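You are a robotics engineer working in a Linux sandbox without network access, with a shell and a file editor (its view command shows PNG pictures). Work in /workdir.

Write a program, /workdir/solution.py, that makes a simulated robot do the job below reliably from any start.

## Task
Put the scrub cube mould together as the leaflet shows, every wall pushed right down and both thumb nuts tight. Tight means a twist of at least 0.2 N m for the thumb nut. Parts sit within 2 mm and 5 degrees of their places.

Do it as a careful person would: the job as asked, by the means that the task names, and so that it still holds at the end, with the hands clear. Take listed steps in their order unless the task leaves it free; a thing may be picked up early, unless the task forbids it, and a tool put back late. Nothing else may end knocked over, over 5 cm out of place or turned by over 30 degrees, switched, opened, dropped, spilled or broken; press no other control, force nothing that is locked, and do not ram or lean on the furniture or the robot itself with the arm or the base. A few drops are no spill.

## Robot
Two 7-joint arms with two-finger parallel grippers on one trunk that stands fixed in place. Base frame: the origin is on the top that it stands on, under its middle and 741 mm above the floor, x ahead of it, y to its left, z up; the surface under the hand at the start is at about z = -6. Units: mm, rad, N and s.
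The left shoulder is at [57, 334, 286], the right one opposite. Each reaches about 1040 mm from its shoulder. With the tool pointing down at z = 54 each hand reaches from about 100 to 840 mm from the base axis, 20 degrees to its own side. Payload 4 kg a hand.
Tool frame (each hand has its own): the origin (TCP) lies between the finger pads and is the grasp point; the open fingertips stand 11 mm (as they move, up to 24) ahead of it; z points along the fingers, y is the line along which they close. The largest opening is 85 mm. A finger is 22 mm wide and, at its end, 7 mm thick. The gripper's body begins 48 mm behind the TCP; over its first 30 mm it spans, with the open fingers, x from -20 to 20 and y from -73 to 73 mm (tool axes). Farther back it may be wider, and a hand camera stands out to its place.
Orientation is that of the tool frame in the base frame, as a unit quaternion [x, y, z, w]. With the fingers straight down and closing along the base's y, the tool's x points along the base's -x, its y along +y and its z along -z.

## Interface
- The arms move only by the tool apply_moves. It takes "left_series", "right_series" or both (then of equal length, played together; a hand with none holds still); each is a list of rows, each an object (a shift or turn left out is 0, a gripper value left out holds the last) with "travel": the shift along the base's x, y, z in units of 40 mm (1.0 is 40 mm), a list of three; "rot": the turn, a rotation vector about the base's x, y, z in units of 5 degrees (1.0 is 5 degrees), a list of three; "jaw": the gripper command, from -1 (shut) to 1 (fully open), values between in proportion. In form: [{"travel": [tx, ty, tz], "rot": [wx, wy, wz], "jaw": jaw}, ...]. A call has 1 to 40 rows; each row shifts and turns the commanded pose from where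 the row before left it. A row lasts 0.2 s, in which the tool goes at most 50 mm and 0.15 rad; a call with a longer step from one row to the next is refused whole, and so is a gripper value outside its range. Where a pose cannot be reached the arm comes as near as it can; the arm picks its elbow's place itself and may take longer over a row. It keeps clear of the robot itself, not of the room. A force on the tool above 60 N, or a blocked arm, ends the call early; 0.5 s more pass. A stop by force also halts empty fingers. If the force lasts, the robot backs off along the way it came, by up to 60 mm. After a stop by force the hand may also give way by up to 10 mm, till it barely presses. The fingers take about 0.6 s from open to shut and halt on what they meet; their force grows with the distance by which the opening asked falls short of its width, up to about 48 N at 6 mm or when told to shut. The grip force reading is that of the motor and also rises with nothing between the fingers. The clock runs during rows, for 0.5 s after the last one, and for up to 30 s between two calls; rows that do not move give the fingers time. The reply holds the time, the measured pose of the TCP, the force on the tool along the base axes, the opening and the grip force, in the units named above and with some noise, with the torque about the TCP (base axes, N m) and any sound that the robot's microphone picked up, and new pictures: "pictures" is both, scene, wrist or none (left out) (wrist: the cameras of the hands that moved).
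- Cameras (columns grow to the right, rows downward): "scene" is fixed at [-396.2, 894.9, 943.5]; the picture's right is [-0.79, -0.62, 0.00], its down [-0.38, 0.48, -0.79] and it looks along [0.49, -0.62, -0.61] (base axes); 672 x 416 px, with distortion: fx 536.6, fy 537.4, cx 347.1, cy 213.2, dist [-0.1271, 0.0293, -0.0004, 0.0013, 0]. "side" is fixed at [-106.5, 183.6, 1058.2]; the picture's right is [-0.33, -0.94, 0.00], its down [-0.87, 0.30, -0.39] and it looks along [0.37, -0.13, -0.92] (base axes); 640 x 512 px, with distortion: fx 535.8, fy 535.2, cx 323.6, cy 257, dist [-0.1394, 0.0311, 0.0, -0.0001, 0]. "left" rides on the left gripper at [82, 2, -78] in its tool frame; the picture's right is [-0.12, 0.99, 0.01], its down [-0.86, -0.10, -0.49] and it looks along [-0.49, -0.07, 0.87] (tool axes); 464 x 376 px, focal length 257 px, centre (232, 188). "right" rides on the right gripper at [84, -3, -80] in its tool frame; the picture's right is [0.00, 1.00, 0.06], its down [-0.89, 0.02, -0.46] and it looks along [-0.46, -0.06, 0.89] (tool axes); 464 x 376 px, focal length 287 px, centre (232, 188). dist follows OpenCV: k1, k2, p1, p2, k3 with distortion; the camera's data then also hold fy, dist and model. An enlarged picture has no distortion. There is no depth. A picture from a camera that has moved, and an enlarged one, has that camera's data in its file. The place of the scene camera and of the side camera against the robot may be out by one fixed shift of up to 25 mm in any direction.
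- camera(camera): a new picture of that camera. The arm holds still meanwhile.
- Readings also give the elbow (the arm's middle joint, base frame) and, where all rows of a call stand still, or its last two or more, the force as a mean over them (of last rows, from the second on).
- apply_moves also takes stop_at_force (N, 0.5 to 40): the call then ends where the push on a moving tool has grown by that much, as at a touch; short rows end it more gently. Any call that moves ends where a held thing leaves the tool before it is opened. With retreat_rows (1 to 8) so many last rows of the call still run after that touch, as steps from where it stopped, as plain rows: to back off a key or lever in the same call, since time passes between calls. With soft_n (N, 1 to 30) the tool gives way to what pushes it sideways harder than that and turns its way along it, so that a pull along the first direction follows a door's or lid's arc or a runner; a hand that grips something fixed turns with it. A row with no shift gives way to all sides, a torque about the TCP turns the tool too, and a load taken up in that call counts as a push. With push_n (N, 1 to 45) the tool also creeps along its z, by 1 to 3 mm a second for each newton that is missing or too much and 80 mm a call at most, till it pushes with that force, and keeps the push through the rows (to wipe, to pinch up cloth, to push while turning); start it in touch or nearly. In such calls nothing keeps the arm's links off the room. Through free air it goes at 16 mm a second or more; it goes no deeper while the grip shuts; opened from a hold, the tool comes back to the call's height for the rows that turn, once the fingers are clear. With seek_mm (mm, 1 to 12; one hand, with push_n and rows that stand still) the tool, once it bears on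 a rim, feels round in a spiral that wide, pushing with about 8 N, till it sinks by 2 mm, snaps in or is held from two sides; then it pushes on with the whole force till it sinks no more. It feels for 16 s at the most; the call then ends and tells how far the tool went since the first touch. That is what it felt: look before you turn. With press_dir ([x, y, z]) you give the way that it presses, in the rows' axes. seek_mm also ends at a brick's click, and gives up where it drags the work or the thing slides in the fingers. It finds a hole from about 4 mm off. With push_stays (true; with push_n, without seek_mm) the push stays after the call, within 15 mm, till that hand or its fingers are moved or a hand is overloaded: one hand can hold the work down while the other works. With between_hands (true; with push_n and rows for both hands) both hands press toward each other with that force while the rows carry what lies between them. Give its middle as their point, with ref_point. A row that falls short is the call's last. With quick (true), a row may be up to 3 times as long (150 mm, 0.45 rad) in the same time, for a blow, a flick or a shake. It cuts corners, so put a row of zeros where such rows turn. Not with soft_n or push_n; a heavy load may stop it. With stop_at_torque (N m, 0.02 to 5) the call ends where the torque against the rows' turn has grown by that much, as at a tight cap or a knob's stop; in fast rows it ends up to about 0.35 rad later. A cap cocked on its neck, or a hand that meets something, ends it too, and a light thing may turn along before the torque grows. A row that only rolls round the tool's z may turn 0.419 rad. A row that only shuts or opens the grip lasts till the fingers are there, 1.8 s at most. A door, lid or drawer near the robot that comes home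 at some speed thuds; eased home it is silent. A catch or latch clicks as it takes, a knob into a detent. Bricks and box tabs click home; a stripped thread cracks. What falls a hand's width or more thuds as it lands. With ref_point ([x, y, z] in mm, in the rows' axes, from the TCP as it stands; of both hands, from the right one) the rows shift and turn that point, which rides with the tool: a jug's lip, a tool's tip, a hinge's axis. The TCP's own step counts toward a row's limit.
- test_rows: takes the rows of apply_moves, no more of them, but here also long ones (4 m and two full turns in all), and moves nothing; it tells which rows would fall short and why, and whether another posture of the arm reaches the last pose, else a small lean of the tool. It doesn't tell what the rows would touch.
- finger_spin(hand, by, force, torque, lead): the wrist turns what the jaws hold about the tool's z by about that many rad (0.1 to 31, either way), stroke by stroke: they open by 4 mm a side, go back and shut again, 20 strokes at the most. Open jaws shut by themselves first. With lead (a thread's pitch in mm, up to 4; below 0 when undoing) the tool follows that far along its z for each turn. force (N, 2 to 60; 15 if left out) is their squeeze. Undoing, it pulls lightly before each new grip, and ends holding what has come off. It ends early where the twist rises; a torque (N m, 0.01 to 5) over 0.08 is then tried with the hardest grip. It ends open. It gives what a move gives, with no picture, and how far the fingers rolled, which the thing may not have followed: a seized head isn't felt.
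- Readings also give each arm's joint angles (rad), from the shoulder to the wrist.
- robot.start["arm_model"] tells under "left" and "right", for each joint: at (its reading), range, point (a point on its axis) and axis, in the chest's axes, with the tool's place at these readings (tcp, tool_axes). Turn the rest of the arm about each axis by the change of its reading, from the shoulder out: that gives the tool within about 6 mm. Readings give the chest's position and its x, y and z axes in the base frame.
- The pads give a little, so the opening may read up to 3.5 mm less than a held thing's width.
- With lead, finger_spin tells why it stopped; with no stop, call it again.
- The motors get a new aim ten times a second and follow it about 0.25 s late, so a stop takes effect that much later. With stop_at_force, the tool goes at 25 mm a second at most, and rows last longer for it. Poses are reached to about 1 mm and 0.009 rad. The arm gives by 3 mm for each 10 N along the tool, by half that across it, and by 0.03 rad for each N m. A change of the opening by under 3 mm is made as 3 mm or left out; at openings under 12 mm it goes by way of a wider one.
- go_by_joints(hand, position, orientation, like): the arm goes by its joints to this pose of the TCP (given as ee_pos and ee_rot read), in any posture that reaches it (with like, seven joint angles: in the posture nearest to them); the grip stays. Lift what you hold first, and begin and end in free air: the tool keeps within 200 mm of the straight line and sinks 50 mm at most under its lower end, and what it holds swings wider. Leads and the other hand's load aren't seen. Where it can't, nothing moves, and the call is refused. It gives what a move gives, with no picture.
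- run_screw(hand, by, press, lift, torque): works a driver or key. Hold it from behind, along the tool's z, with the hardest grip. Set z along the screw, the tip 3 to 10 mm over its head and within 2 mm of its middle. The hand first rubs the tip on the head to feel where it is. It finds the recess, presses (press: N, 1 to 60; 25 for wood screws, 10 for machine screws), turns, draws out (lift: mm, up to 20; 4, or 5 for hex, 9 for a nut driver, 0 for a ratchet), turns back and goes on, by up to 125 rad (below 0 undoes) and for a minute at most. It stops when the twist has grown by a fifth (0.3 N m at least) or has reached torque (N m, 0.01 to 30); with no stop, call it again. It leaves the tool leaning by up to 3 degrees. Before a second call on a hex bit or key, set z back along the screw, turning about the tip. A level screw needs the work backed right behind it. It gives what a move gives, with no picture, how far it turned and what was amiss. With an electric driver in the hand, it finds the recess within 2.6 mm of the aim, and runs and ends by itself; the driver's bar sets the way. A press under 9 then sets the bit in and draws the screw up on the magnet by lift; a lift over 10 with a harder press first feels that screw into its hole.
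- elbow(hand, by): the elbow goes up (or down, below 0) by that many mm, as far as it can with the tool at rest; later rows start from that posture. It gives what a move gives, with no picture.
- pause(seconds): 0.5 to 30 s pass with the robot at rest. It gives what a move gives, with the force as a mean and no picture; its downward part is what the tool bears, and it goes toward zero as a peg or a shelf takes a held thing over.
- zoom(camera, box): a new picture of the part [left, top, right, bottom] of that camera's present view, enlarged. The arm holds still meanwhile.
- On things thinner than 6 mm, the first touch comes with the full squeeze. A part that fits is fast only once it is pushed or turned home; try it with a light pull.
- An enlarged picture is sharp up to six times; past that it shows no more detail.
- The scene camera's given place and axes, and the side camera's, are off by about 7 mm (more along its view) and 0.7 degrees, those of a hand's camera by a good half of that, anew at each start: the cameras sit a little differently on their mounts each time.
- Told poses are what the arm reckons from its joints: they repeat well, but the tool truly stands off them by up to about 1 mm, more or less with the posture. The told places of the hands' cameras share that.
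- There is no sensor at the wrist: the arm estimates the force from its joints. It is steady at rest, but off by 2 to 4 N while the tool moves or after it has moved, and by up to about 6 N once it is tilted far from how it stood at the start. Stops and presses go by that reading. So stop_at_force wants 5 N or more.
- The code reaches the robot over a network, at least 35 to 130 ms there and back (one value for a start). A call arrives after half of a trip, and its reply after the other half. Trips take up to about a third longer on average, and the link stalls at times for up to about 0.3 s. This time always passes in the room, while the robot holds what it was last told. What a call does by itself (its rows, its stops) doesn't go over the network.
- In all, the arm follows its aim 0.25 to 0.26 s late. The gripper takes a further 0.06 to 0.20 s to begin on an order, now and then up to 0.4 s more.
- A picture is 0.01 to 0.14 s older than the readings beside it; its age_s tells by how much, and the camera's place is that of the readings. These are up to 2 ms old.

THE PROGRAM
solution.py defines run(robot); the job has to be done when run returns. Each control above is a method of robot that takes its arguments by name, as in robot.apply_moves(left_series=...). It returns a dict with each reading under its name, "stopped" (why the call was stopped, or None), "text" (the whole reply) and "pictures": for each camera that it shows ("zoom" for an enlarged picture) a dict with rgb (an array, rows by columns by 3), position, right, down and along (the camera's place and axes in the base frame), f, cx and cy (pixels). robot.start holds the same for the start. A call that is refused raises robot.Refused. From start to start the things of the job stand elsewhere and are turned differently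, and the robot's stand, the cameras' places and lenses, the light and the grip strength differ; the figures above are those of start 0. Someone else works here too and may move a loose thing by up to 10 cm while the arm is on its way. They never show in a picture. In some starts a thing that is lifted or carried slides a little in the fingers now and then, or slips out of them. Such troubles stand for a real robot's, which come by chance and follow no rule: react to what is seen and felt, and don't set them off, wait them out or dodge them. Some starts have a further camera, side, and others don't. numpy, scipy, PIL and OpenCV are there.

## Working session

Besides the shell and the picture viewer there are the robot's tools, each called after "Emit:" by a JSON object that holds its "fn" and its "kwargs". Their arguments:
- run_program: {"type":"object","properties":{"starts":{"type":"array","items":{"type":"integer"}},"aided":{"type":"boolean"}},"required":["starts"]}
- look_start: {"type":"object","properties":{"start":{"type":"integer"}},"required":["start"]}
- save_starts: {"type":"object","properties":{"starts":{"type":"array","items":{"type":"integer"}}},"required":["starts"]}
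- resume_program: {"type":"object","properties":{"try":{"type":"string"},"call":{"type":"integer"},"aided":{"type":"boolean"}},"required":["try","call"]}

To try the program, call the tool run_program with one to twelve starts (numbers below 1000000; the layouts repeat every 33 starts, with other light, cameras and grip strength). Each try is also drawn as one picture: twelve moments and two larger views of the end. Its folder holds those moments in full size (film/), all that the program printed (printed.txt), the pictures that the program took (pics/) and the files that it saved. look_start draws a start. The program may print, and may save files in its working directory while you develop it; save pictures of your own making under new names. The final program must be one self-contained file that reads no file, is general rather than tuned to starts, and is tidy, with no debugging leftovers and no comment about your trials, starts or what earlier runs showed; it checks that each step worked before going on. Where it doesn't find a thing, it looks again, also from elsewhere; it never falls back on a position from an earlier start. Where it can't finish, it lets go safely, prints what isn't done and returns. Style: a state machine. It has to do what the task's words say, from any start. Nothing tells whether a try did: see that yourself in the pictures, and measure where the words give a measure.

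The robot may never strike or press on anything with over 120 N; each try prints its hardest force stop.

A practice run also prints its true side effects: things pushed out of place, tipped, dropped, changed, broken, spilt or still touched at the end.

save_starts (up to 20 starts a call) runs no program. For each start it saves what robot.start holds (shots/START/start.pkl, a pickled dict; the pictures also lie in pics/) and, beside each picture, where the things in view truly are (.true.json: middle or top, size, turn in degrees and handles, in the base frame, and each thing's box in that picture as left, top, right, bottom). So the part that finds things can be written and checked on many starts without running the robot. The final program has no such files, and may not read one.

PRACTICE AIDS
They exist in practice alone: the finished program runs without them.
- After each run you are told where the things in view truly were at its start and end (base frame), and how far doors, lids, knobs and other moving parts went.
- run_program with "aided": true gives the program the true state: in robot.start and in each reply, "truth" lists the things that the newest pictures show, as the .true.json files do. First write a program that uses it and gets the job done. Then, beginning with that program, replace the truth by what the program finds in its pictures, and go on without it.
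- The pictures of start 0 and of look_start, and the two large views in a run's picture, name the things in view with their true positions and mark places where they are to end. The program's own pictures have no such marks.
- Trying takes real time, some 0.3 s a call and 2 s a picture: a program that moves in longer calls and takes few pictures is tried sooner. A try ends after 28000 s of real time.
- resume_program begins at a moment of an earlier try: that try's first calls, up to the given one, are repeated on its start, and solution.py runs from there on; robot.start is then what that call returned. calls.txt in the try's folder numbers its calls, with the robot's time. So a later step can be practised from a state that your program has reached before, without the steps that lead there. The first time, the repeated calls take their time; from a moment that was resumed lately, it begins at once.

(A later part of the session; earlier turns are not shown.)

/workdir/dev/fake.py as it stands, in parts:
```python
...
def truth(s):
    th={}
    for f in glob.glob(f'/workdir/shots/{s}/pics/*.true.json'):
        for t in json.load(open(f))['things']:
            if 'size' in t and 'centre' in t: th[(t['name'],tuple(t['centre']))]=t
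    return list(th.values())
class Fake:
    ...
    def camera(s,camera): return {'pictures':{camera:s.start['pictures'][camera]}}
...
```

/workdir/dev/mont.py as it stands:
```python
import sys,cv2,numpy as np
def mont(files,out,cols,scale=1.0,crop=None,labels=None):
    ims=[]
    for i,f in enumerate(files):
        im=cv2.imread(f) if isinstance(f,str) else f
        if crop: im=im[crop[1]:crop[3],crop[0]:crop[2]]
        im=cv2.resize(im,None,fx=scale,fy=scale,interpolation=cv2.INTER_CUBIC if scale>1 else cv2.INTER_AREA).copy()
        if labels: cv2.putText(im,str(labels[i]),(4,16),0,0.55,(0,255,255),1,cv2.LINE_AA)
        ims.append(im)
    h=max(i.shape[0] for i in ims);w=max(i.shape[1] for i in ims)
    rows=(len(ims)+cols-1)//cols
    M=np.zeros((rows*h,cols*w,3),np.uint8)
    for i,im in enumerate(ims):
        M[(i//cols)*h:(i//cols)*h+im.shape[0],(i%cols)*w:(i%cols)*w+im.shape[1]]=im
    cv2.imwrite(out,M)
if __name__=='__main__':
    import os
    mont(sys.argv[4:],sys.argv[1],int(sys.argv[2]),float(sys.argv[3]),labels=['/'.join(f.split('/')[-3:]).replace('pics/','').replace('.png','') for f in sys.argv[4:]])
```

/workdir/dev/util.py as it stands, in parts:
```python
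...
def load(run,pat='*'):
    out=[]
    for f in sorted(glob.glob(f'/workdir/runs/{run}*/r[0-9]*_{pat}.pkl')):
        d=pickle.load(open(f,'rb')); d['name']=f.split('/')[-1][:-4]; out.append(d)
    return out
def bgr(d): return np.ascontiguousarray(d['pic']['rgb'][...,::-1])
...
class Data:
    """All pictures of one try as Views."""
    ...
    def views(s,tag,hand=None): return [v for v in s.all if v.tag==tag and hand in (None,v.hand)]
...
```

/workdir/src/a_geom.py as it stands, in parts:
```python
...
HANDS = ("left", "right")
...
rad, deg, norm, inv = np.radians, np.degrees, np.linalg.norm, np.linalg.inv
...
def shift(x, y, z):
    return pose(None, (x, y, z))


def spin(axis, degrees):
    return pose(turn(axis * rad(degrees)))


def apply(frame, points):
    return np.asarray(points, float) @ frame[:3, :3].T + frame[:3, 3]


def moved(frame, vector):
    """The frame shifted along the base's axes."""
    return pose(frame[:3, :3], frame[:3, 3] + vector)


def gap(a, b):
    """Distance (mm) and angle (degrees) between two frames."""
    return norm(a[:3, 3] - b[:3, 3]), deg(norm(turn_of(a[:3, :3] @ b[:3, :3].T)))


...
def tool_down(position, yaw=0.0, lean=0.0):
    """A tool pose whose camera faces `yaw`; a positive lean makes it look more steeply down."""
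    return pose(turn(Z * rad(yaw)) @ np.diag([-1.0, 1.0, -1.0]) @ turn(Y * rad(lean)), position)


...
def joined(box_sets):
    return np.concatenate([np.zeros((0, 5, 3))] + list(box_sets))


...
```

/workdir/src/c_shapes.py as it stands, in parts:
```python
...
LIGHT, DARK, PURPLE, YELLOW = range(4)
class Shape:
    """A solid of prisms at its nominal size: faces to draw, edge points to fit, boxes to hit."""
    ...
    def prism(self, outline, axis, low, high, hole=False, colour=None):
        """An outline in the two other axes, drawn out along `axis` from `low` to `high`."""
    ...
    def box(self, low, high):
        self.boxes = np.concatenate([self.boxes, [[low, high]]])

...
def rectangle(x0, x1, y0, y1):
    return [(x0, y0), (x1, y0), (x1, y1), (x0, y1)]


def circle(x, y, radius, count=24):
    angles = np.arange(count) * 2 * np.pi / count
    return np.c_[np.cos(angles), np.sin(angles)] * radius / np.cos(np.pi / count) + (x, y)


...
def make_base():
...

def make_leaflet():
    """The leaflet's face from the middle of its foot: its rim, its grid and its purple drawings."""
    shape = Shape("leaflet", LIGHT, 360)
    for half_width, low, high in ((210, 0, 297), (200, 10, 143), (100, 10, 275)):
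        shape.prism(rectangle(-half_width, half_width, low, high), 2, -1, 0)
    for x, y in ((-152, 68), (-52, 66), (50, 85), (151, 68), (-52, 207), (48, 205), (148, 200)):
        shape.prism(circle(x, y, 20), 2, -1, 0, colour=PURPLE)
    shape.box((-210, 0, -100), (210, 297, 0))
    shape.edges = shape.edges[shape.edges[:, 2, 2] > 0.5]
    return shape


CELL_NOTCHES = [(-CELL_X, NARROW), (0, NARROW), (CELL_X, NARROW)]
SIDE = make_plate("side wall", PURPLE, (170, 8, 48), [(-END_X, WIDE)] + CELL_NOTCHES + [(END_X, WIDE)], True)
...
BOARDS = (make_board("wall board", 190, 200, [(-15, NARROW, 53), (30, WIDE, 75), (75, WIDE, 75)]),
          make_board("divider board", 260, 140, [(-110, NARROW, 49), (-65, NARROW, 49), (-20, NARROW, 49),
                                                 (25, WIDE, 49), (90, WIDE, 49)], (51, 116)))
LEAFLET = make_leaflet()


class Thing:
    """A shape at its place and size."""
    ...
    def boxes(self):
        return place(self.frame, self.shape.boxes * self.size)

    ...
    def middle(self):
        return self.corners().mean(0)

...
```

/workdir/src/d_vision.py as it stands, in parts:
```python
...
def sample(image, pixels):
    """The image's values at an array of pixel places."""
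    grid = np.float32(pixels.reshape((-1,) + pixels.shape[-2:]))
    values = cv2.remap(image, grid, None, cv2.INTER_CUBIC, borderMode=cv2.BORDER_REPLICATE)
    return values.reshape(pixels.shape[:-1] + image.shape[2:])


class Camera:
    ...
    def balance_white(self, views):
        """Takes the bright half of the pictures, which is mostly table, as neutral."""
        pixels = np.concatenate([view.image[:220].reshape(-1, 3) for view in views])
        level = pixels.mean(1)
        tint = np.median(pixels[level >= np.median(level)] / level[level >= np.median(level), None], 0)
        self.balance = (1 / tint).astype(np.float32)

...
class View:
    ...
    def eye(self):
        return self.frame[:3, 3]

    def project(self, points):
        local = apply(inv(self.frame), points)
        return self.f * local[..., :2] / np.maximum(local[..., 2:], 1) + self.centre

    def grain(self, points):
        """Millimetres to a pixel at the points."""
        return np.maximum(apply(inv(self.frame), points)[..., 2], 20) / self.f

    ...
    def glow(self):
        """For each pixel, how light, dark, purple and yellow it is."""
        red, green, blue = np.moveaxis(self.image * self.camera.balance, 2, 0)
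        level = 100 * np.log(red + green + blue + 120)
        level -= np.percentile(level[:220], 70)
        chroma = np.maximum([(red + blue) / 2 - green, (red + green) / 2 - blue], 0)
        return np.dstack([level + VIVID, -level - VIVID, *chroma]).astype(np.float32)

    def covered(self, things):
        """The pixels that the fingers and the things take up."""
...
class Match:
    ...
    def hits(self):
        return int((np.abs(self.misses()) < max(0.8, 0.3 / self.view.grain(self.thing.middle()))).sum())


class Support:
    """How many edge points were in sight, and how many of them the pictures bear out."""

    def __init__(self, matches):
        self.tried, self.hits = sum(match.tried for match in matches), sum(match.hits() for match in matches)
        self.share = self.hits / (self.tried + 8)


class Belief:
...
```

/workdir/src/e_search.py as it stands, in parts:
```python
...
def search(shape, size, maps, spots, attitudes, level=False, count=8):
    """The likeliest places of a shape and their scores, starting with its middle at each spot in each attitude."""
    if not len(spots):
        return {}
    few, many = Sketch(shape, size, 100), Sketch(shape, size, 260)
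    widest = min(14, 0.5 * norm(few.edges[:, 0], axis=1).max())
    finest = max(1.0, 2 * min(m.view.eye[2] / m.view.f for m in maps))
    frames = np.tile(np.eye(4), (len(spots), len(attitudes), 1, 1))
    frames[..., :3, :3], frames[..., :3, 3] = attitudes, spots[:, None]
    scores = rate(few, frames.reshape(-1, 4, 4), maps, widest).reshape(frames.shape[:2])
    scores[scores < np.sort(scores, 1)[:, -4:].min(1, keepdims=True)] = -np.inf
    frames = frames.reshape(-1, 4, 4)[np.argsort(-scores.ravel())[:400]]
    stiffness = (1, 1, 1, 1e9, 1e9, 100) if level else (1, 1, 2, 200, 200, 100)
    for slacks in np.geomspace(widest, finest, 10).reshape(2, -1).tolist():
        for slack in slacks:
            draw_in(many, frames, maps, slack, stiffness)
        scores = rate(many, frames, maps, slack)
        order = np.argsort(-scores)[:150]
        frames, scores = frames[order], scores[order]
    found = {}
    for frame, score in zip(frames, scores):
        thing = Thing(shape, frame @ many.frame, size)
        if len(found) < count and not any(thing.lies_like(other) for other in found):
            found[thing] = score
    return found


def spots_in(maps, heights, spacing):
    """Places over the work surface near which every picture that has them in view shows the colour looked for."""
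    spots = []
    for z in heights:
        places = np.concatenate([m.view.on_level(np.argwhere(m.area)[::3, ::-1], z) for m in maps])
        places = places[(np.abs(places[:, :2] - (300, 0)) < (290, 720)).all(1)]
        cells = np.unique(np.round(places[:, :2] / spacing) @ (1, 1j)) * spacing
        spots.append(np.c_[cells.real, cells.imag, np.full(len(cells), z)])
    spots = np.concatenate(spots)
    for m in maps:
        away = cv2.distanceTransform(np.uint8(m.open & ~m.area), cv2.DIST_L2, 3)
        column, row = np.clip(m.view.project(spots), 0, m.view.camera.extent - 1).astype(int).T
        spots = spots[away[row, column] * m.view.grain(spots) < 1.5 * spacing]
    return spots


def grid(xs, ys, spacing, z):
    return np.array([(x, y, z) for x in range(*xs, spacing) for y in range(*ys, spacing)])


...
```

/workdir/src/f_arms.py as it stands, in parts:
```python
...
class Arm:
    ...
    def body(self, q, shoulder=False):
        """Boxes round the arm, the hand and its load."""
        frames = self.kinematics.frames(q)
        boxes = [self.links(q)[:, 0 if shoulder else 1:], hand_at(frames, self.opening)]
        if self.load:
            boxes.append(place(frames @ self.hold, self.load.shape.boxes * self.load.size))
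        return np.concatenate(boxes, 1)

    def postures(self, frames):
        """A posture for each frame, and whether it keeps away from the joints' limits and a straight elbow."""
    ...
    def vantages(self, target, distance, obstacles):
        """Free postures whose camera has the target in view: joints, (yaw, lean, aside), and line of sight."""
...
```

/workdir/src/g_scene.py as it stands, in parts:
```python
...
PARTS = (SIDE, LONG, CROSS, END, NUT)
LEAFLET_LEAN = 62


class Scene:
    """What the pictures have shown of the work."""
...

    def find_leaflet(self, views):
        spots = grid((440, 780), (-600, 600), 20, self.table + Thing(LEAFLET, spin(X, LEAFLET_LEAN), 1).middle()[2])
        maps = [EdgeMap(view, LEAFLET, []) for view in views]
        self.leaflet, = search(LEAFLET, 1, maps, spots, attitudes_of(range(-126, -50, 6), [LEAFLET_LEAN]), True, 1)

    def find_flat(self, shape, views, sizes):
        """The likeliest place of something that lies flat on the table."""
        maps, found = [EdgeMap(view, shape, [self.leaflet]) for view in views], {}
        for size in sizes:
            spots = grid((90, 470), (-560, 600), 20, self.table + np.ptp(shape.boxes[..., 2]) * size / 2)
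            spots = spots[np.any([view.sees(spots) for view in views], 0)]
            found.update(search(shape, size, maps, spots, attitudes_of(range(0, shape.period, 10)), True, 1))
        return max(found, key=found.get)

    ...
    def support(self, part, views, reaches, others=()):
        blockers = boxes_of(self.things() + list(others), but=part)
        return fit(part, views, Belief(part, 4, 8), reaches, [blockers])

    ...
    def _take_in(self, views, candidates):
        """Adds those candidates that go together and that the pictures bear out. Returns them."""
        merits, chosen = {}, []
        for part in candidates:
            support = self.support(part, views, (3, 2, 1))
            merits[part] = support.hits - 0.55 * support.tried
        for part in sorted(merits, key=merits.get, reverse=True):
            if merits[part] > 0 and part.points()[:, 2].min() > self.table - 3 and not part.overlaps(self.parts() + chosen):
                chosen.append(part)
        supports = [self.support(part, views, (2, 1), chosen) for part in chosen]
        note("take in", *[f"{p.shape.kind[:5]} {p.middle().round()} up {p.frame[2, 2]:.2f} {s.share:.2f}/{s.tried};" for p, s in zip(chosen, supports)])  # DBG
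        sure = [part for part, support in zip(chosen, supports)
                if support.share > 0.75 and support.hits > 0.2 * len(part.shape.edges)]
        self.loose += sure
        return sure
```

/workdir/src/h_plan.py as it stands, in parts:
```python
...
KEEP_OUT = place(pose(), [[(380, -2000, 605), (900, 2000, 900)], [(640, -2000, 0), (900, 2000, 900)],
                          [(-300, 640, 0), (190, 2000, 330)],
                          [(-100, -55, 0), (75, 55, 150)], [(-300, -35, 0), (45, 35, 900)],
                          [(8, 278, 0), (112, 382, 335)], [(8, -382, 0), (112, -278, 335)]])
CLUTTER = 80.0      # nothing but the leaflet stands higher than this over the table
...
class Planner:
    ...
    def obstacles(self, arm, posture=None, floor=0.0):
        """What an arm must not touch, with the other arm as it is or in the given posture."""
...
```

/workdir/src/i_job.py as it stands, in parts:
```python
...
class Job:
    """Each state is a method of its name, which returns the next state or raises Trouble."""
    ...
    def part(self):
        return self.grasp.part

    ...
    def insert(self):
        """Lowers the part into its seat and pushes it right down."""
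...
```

```bash
cd /workdir && cat > dev/lg.sh <<'EOF'
#!/bin/bash
# lg.sh run from to [all]: log lines whose call number lies in from..to
awk -v a=${2:-0} -v b=${3:-99999} -v all=${4:-0} '{n=substr($1,2)+0} n>=a && n<=b && (all || ($2!="." && !(NF==2)))' /workdir/runs/$1/log.txt | sed -E 's/ +/ /g; s/\[ /[/g; s/([ \[-])0\./\1./g' | cut -c1-${W:-230}
EOF
chmod +x dev/lg.sh; dev/lg.sh 010_start0 0 215; echo; dev/lg.sh 010_start9 140 200 | head -20; echo; grep -n "touch" -B3 -A9 runs/010_start0/log.txt | head -14 | cut -c1-260
```

```text
[45|13] cal right 927.32 [207.52 39.02 11.99] [1.87 -.65 -7.71]
[63|18] cal left 929.16 [208.01 39.14 12.14] [.96 4.64 7.39]
[63|18] leaflet [627.88 606.93 -4. ] boards [342.86 429.58 -1.23] [216.79 -221.05 12.46] table -6.55
[63|18] inspect [412.96 424.1 22.31]
[72|21] take in side [410. 424. 23.] up 1.00 .86/701; long [314. 427. 23.] up 1.00 .88/505; side [371. 427. 23.] up .99 .66/764; thumb [280. 458. 9.] up 1.00 .82/152; thumb [262. 300. -3.] up 1.00 .78/75;
[72|21] take in side [371. 427. 23.] up .99 .66/764; thumb [268. 318. 17.] up 1.00 .77/79; thumb [264. 305. 1.] up .99 .48/17;
[72|21] inspect [373.83 444.4 16.07]
[81|24] take in side [369. 427. 23.] up 1.00 .83/581; side [410. 424. 23.] up 1.00 .80/605; thumb [280. 458. 8.] up 1.00 .78/206; thumb [262. 302. -1.] up 1.00 .79/72;
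[81|24] take in thumb [262. 302. -1.] up 1.00 .79/67; end w [552. 47. 4.] up .50 .50/8; end w [518. 95. 28.] up .52 .47/7; end w [481. 154. 56.] up .52 .43/6; side [312. 615. 28.] up .29 .49/41;
[81|24] inspect [229.39 -133.89 29.59]
[91|27] take in end w [212. -259. 21.] up 1.00 .94/528; cross [223. -176. 28.] up 1.00 .92/468; cross [230. -134. 28.] up 1.00 .90/394; cross [220. -202. 28.] up 1.00 .90/400; end w [230. -381. 4.] up .70 .84/72;
[91|27] take in end w [230. -381. 5.] up .70 .84/72;
[91|27] inspect [229.35 -381.38 3.82]
[100|30] take in end w [230. -382. 2.] up .69 .94/524;
[100|30] take in
[100|30] inspect [264.83 303.91 1.13]
[110|33] take in thumb [264. 303. 1.] up 1.00 .94/228; thumb [281. 458. 8.] up 1.00 .79/219;
[110|33] take in
[110|33] grasp side wall left 20.67 [368.62 426.79 22.78] grip [-. . 48.82] [. . -1.] 19.43
[113|34] last look .95 176 [.01 .1 .15] .38
[122|35] measure [.95] .85 132 off [.76 1.08 95.63] [.16 -.66 .1 ] mould [208.16 39.35 12.08] 
[122|35] slid [-.62 .05 -.2 ] [-.14 -.45 .26]
[125|36] measure [.91] .81 136 off [-.51 -.28 11.67] [-.09 .24 .16] mould [208.73 39.72 12.41] 
[125|36] slid [-.06 -.36 .22] [.05 .18 -.02]
[126|36] touch [-.29 -.25 .07]
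[127|36] pushed [-.19 -.35 .07]
[132|37] measure [.85] .91 184 off [.03 -.4 .12] [-.61 -.17 -.14] mould [208.34 39.51 11.84] 
[132|37] grasp side wall left 20.68 [410.5 424.45 23. ] grip [-. . 48.82] [. . -1.] 19.43
[135|38] last look .93 170 [-.31 .2 -.03] .64
[144|39] measure [.87] .8 137 off [1.15 .2 95.63] [-.04 -.43 -.2 ] mould [208.4 38.88 12.18] 
[144|39] slid [-.24 -.45 -.1 ] [-.07 -.6 .31]
[147|40] measure [.82] .84 140 off [-.7 -.56 11.53] [.4 .27 -.33] mould [208.16 39.16 12.08] 
[147|40] slid [.11 .34 .44] [-.06 .46 .03]
[148|40] touch [.1 .48 .23]
[149|40] pushed [.3 .08 .13]
[154|41] measure [.82] .87 170 off [.12 -.32 -.05] [-.01 -.07 .13] mould [208.37 39.04 12.25] 
[154|41] grasp long divider left 20.67 [315.17 427.03 22.47] grip [-. . 48.73] [. . -1.] 15.71
[157|42] last look .82 89 [-.88 .61 .38] .38
[166|43] measure [.82] .8 118 off [-.67 -.1 96.18] [-.05 -.19 -.57] mould [208.34 39.02 12.03] 
[166|43] slid [.84 -.09 -.81] [.2 -.3 .34]
[169|44] measure [.71] .83 117 off [.57 .34 10.71] [-.39 -.62 -.12] mould [208.49 39.35 12.16] 
[169|44] slid [-.46 -.01 1.03] [.03 -.6 .16]
[170|44] touch [.19 -.05 .11]
[171|44] pushed [.39 -.05 -.19]
[176|45] measure [.76] .26 98 off [-1.89 -.4 -1.44] [-2.15 -.79 .46] mould [208.53 39.09 12.12] 
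[176|45] TROUBLE the long divider does not sit in its place
[177|45] inspect [207.45 37.13 25.15]
[187|48] take in
[213|56] inspect [84. -672. 53.45]

[141|40] measure [.8] .84 166 off [-.34 .23 -.1 ] [.16 -.09 .17] mould [216.66 -13.26 11.4 ] 
[141|40] grasp side wall left 20.95 [298.35 326.95 23.04] grip [-3.69 . 51.38] [.26 . -.97] 19.93
[144|41] last look .92 147 [.09 -.04 -.35] .4
[153|42] measure [.9] .92 160 off [-.1 .48 95.06] [.46 .52 .04] mould [216.91 -13.44 11.46] 
[153|42] slid [.03 -.08 .21] [-.28 .3 -.13]
[156|43] measure [.91] .92 159 off [.24 -.13 11.29] [-.08 -. .2 ] mould [216.86 -13.86 11.6 ] 
[156|43] slid [.17 -.41 -.03] [.01 .07 -.08]
[157|43] touch [.14 .55 -.31]
[158|43] pushed [.24 .35 -.31]
[163|44] measure [.81] .92 134 off [.19 .08 -.05] [.2 .13 .09] mould [216.78 -13.8 11.62] 
[163|44] grasp long divider right 20.95 [239.93 343.41 23.07] grip [-3.67 . 51.29] [.26 . -.97] 15.97
[170|45] last look .87 84 [.49 .53 -.19] .42
[177|45] TROUBLE the right arm was stopped: stopped (right hand): the held thing left the tool; the commanded pose is now the measured one
[178|45] inspect [253.6 284.1 16.61]
[190|48] take in long [211. 317. 2.] up -.00 .95/335; thumb [162. 350. 3.] up .72 .85/131;
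[190|48] take in
[190|48] TROUBLE no grip reaches the long divider
[191|48] inspect [211.49 317.05 1.84]
[200|51] take in long [212. 317. 2.] up .00 .90/417;
[200|51] take in

94-[125|36] slid [-0.06 -0.36  0.22] [ 0.05  0.18 -0.02]
95-[125|36] INSERT
96-[125|36]    . apply l 292.9 {'stop_at_force': 10} [240.6, 28.3, 53.9] F [-1.3, 0.0, 8.0] Tz 0.15 w 7.2 
97:[126|36] touch [-0.29 -0.25  0.07]
98-[126|36]    . apply l 295.6 {'push_n': 30, 'press_dir': [0, 0, -1]} [240.7, 28.2, 53.9] F [-3.2, 5.1, 29.5] Tz -0.01 w 7.7 
99-[127|36] pushed [-0.19 -0.35  0.07]
100-[127|36] CHECK
101-[127|36]    . apply l 297.6 {} [240.6, 28.2, 53.8] F [-1.1, -1.3, 3.7] Tz -0.02 w 19.5 
102-[128|36]    . apply l 298.8 {} [240.0, 29.5, 108.0] F [-0.4, -0.4, 1.8] Tz -0.03 w 19.5 
103-[129|36]    . apply l 300.3 {} [240.0, 29.4, 107.6] F [-0.4, -0.4, 1.6] Tz -0.02 w 85.1 
104-[132|37] measure [0.85] 0.91 184 off [ 0.03 -0.4   0.12] [-0.61 -0.17 -0.14] mould [208.34  39.51  11.84] 
105-[132|37] FIND
106-[132|37] PICK
--
```

```bash
cd /workdir && cat > /tmp/v.py <<'EOF'
import sys; sys.path.insert(0,'/workdir/dev')
from util import *
L=load('010_start0')
mont([bgr(L[i]) for i in (0,1,2,3,4,5,6,7,44,45,36,37)],'/tmp/m.png',4,.75)
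EOF
python /tmp/v.py; dev/lg.sh 010_start9 60 70 | grep leaf
```

```text
[63|18] leaflet [541.39 636.93 -4. ] boards [268.51 325.98 -.13] [288.7 -323.44 10.98] table -8.39
```

View /tmp/m.png

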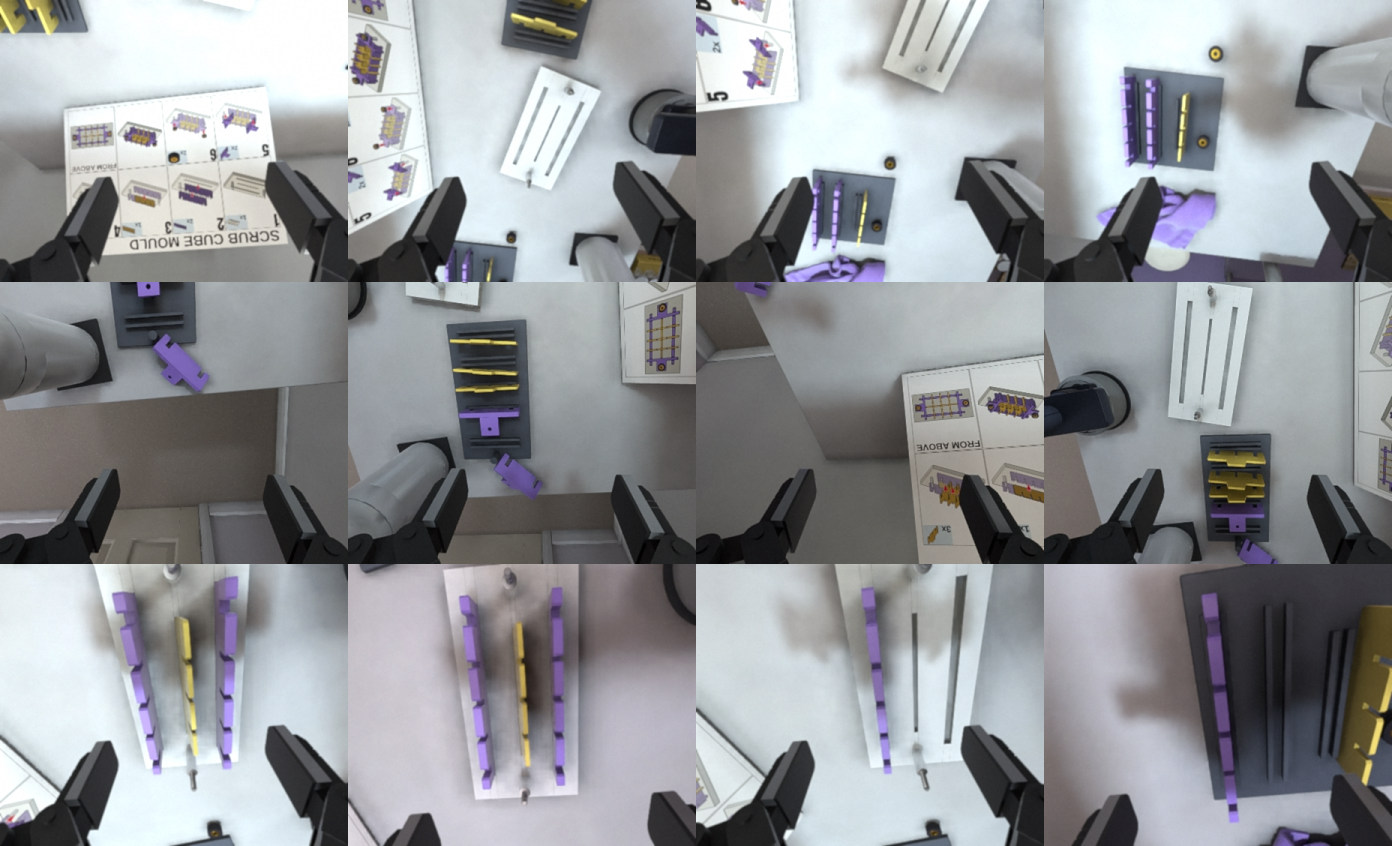

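```bash
cd /workdir && cat > /tmp/v.py <<'EOF'
import sys,builtins; sys.path.insert(0,'/workdir/dev')
from util import *
from h_plan import *
from fake import truth
ims=[]
for s in (0,9):
    D=Data(f'010_start{s}'); V=D.all[:8]
    for h in HANDS: D.cam[h].balance_white([v for v in V if v.hand==h])
    T=[t for t in truth(s) if 'leaflet' in t['name']][0]; F=shift(*T['centre'][:2],T['foot_top_z'][0])@spin(Z,T['yaw'])@shift(0,-96,0)@spin(X,62)
    g=np.stack(np.meshgrid(np.arange(-230,230.),np.arange(310.,-15,-1),[0]),-1)[:,:,0]
    v=V[0]; u=v.project(apply(F,g)); im=np.clip(sample(v.image,u),0,255).astype(np.uint8)[...,::-1].copy(); gl=sample(v.glow,u)
    ims+=[im,np.uint8(np.clip(np.dstack([gl[...,2],gl[...,3],gl[...,2:].max(2)])*6,0,255))]
    for i in ims[-2:]:
        for p in LEAFLET.edges[:,0]: cv2.circle(i,(int(p[0]+230),int(310-p[1])),0,(0,255,0))
mont(ims,'/tmp/m.png',2)
EOF
python /tmp/v.py
```

```text
(no output)
```

View /tmp/m.png

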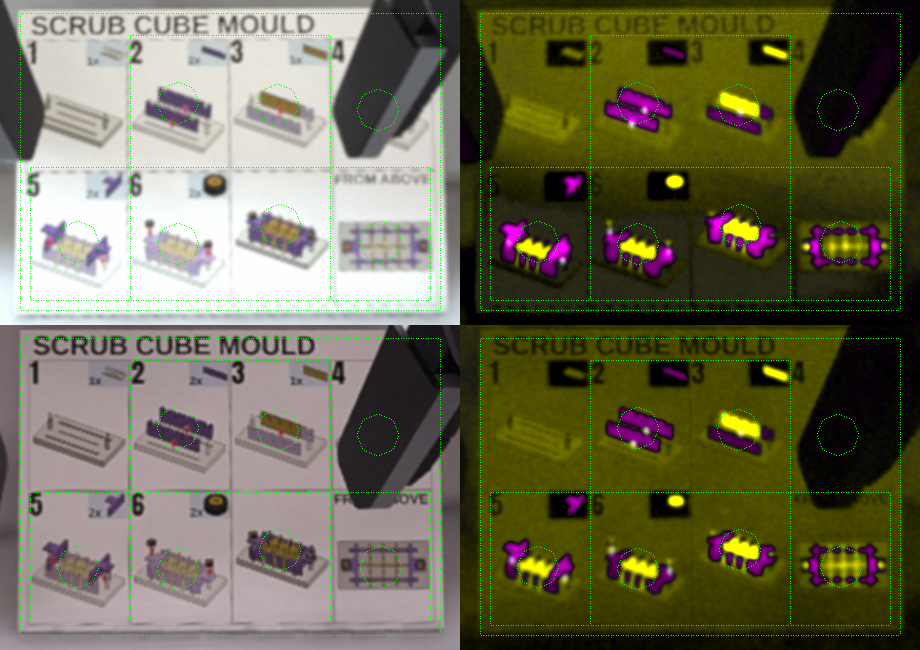

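```bash
cd /workdir && python - <<'EOF'
p='src/c_shapes.py'; s=open(p).read()
a=s.index("def make_leaflet"); b=s.index("CELL_NOTCHES =")
s=s[:a]+'''def make_leaflet():
    """The leaflet's face from the middle of its foot, with a margin, and the stand behind it."""
    shape = Shape("leaflet", LIGHT, 360)
    shape.prism(rectangle(-210, 210, 0, 297), 2, -1, 0)
    shape.box((-220, 0, -120), (220, 305, 10))
    return shape


'''+s[b:]
s=s.replace("LEAFLET = make_leaflet()\n","""LEAFLET = make_leaflet()
LEAFLET_LEAN = 62
DRAWINGS = np.array([(-152, 62, 0), (-52, 60, 0), (50, 78, 0), (151, 64, 0), (-52, 200, 0), (48, 195, 0), (148, 195, 0)])
""")
open(p,'w').write(s)
p='src/g_scene.py'; s=open(p).read()
s=s.replace("LEAFLET_LEAN = 62\n","")
a=s.index("    def find_leaflet"); b=s.index("    def find_flat")
s=s[:a]+'''    def find_leaflet(self, views):
        """Finds the leaflet by its purple drawings and the bare paper over and under them."""
        frames = np.array([shift(*spot) for spot in grid((360, 640), (-500, 500), 8, self.table)])
        frames = np.concatenate([frames @ spin(Z, yaw) @ spin(X, LEAFLET_LEAN) for yaw in range(-120, -59, 2)])
        marks = np.concatenate([DRAWINGS, DRAWINGS + 50 * Y, DRAWINGS - 50 * Y])
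        points, scores = marks @ frames[:, :3, :3].transpose(0, 2, 1) + frames[:, None, :3, 3], 0
        for view in views:
            purple = np.minimum(cv2.GaussianBlur(np.float32(view.glow[..., PURPLE] > 10), (0, 0), 9), 0.45)
            purple[view.covered([])] = 0
            scores += purple[view.cells(points)] @ np.repeat((2, -1, -1), len(DRAWINGS))
        self.leaflet = Thing(LEAFLET, frames[scores.argmax()], 1.0)

'''+s[b:]
s=s.replace("if support.share > 0.75 and support.hits > 0.2 * len(part.shape.edges)]","if support.share > 0.75 and support.witnesses >= 2]")
open(p,'w').write(s)
p='src/d_vision.py'; s=open(p).read()
s=s.replace('''    def grain(self''','''    def cells(self, points):
        """The rows and columns of the pixels nearest to the points."""
        pixels = np.clip(self.project(points) + 0.5, 0, self.camera.extent - 1).astype(int)
        return pixels[..., 1], pixels[..., 0]

    def grain(self''')
s=s.replace("""        self.share = self.hits / (self.tried + 8)
""","""        self.share = self.hits / (self.tried + 8)
        self.witnesses = sum(match.hits() > 0.1 * len(match.thing.shape.edges) for match in matches)
""").replace("how many of them the pictures bear out.","how many of them are borne out, and by how many pictures.").replace("in sight, and how","in sight, how")
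open(p,'w').write(s)
p='src/e_search.py'; s=open(p).read()
s=s.replace("""        column, row = np.clip(m.view.project(spots), 0, m.view.camera.extent - 1).astype(int).T
        spots = spots[away[row, column]""","""        spots = spots[away[m.view.cells(spots)]""")
open(p,'w').write(s)
EOF
cat > /tmp/v.py <<'EOF'
import sys,builtins,time; sys.path.insert(0,'/workdir/dev')
from util import *
from i_job import *
from fake import truth,Fake
builtins.note=lambda *a:None; builtins.record=lambda *a:None
for r in ['010_start0','010_start9']+[f'009_start{s}' for s in (2,5,11,13,14,15,28)]:
    D=Data(r); V=D.all[:8] if r<'01' and 0 else (D.views('sv') or D.all[:8]); s=int(r[9:])
    for h in HANDS: D.cam[h].balance_white([v for v in V if v.hand==h])
    T=[t for t in truth(s) if 'leaflet' in t['name']][0]; F=shift(*T['centre'][:2],T['foot_top_z'][0])@spin(Z,T['yaw'])@shift(0,-96,0)@spin(X,62)
    S=Scene(); t=time.time(); S.find_leaflet(V); t1=time.time(); b=S.find_flat(make_base(),V,(.95,1.05)); TT=lambda k:[t for t in truth(s) if k in t['name']][0]
    sz=TT('mould base')['size'][0]/230
    print(r,np.round(gap(S.leaflet.frame,F)),round(t1-t,1),(b.middle()-TT('mould base')['centre']).round(),[round(norm(S.find_flat(k,V,[sz]).middle()-TT(k.kind)['centre'])) for k in BOARDS],round(time.time()-t1))
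J=Job(Fake(0)); S=J.scene; S.size=.928; S.table=-6.5; S.mould=Thing(make_base(),shift(208,39,12)@spin(Z,72),.928); S.leaflet=Thing(LEAFLET,shift(440,-22,-6)@spin(Z,-90)@spin(X,62),1)
L,R=J.arms; T=tool_down((240,28,62),72); fr=np.array([T,moved(T,90*Z)]); q=L.postures(fr)[0]
for d in (280,340,400):
  print(d,[len(R.vantages(np.array([240,28,35.]),d,o)[0]) for o in (KEEP_OUT,S.leaflet.boxes(),joined(L.body(q,True)),J.planner.obstacles(R,q,CLUTTER))])
EOF
export OMP_NUM_THREADS=1; python /tmp/v.py
```

```text
010_start0 [27.  4.] 1.0 [-2. -6. -9.] [9, 9] 8
010_start9 [32.  1.] 0.8 [-1. -0.  5.] [3, 7] 9
009_start2 [23.  4.] 0.7 [-3. -5. -4.] [6, 101] 7
009_start5 [29.  2.] 0.7 [-1.  7.  7.] [8, 5] 7
009_start11 [24.  3.] 0.7 [291. -35. -15.] [7, 34] 7
009_start13 [28.  3.] 0.7 [ 3. -1.  7.] [4, 5] 7
009_start14 [21.  0.] 0.7 [-3.  1. 12.] [5, 5] 6Traceback (most recent call last):
  File "/tmp/v.py", line 12, in <module>
    print(r,np.round(gap(S.leaflet.frame,F)),round(t1-t,1),(b.middle()-TT('mould base')['centre']).round(),[round(norm(S.find_flat(k,V,[sz]).middle()-TT(k.kind)['centre'])) for k in BOARDS],round(time.time()-t1))
                                                                                                                                                      ~~^^^^^^^^
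  File "/tmp/v.py", line 10, in <lambda>
    S=Scene(); t=time.time(); S.find_leaflet(V); t1=time.time(); b=S.find_flat(make_base(),V,(.95,1.05)); TT=lambda k:[t for t in truth(s) if k in t['name']][0]
                                                                                                                      ~~~~~~~~~~~~~~~~~~~~~~~~~~~~~~~~~~~~~~~^^^
IndexError: list index out of range
```

```bash
cd /workdir && python - <<'EOF'
p='src/e_search.py'; s=open(p).read()
s=s.replace("    finest = max(1.0, 2 * min(m.view.eye[2] / m.view.f for m in maps))\n","    finest = 7.0 if level else max(1.0, 2 * min(m.view.eye[2] / m.view.f for m in maps))\n")
open(p,'w').write(s)
p='src/g_scene.py'; s=open(p).read()
s=s.replace("np.minimum(cv2.GaussianBlur(np.float32(view.glow[..., PURPLE] > 10), (0, 0), 9), 0.45)","cv2.GaussianBlur(np.float32(view.glow[..., PURPLE:] > (10, 35)).max(2), (0, 0), 3)")
s=s.replace("purple = cv2","coloured = cv2").replace("purple[view","coloured[view").replace("by its purple drawings and the bare paper over and under them","by its coloured drawings and the bare paper under them")
s=s.replace("marks = np.concatenate([DRAWINGS, DRAWINGS + 50 * Y, DRAWINGS - 50 * Y])","marks = np.concatenate([DRAWINGS + offset for offset in (-18 * X, 18 * X, -9 * Y, 9 * Y, -42 * Y)])").replace("np.repeat((2, -1, -1)","np.repeat((1, 1, 1, 1, -4)")
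open(p,'w').write(s)
EOF
sed -i 's/(2,5,11,13,14,15,28)/(2,5,11,13,14,28)/; s/np.round(gap(S.leaflet.frame,F))/(S.leaflet.frame-F)[:2,3].round(),round(gap(S.leaflet.frame,F)[1])/' /tmp/v.py; export OMP_NUM_THREADS=1; python /tmp/v.py
```

```text
010_start0 [8. 2.] 2 1.8 [-2. -7. -6.] [8, 10] 9
010_start9 [-3. -8.] 1 1.5 [-0.  1.  7.] [3, 7] 9
009_start2 [-6. -1.] 4 1.1 [-3. -4. -4.] [6, 6] 6
009_start5 [ 0. 12.] 2 1.1 [-1.  4.  2.] [9, 5] 6
009_start11 [ 8. 14.] 1 1.0 [ 5. -8. 12.] [7, 5] 6
009_start13 [-0. 10.] 1 1.1 [ 3. -1.  6.] [2, 5] 6
009_start14 [-6. -8.] 0 1.1 [-4.  3. -9.] [5, 5] 6
009_start28 [ 0. 10.] 3 1.1 [-4. -1.  9.] [8, 15] 6
280 [168, 330, 0, 0]
340 [103, 322, 45, 5]
400 [86, 286, 92, 17]
```

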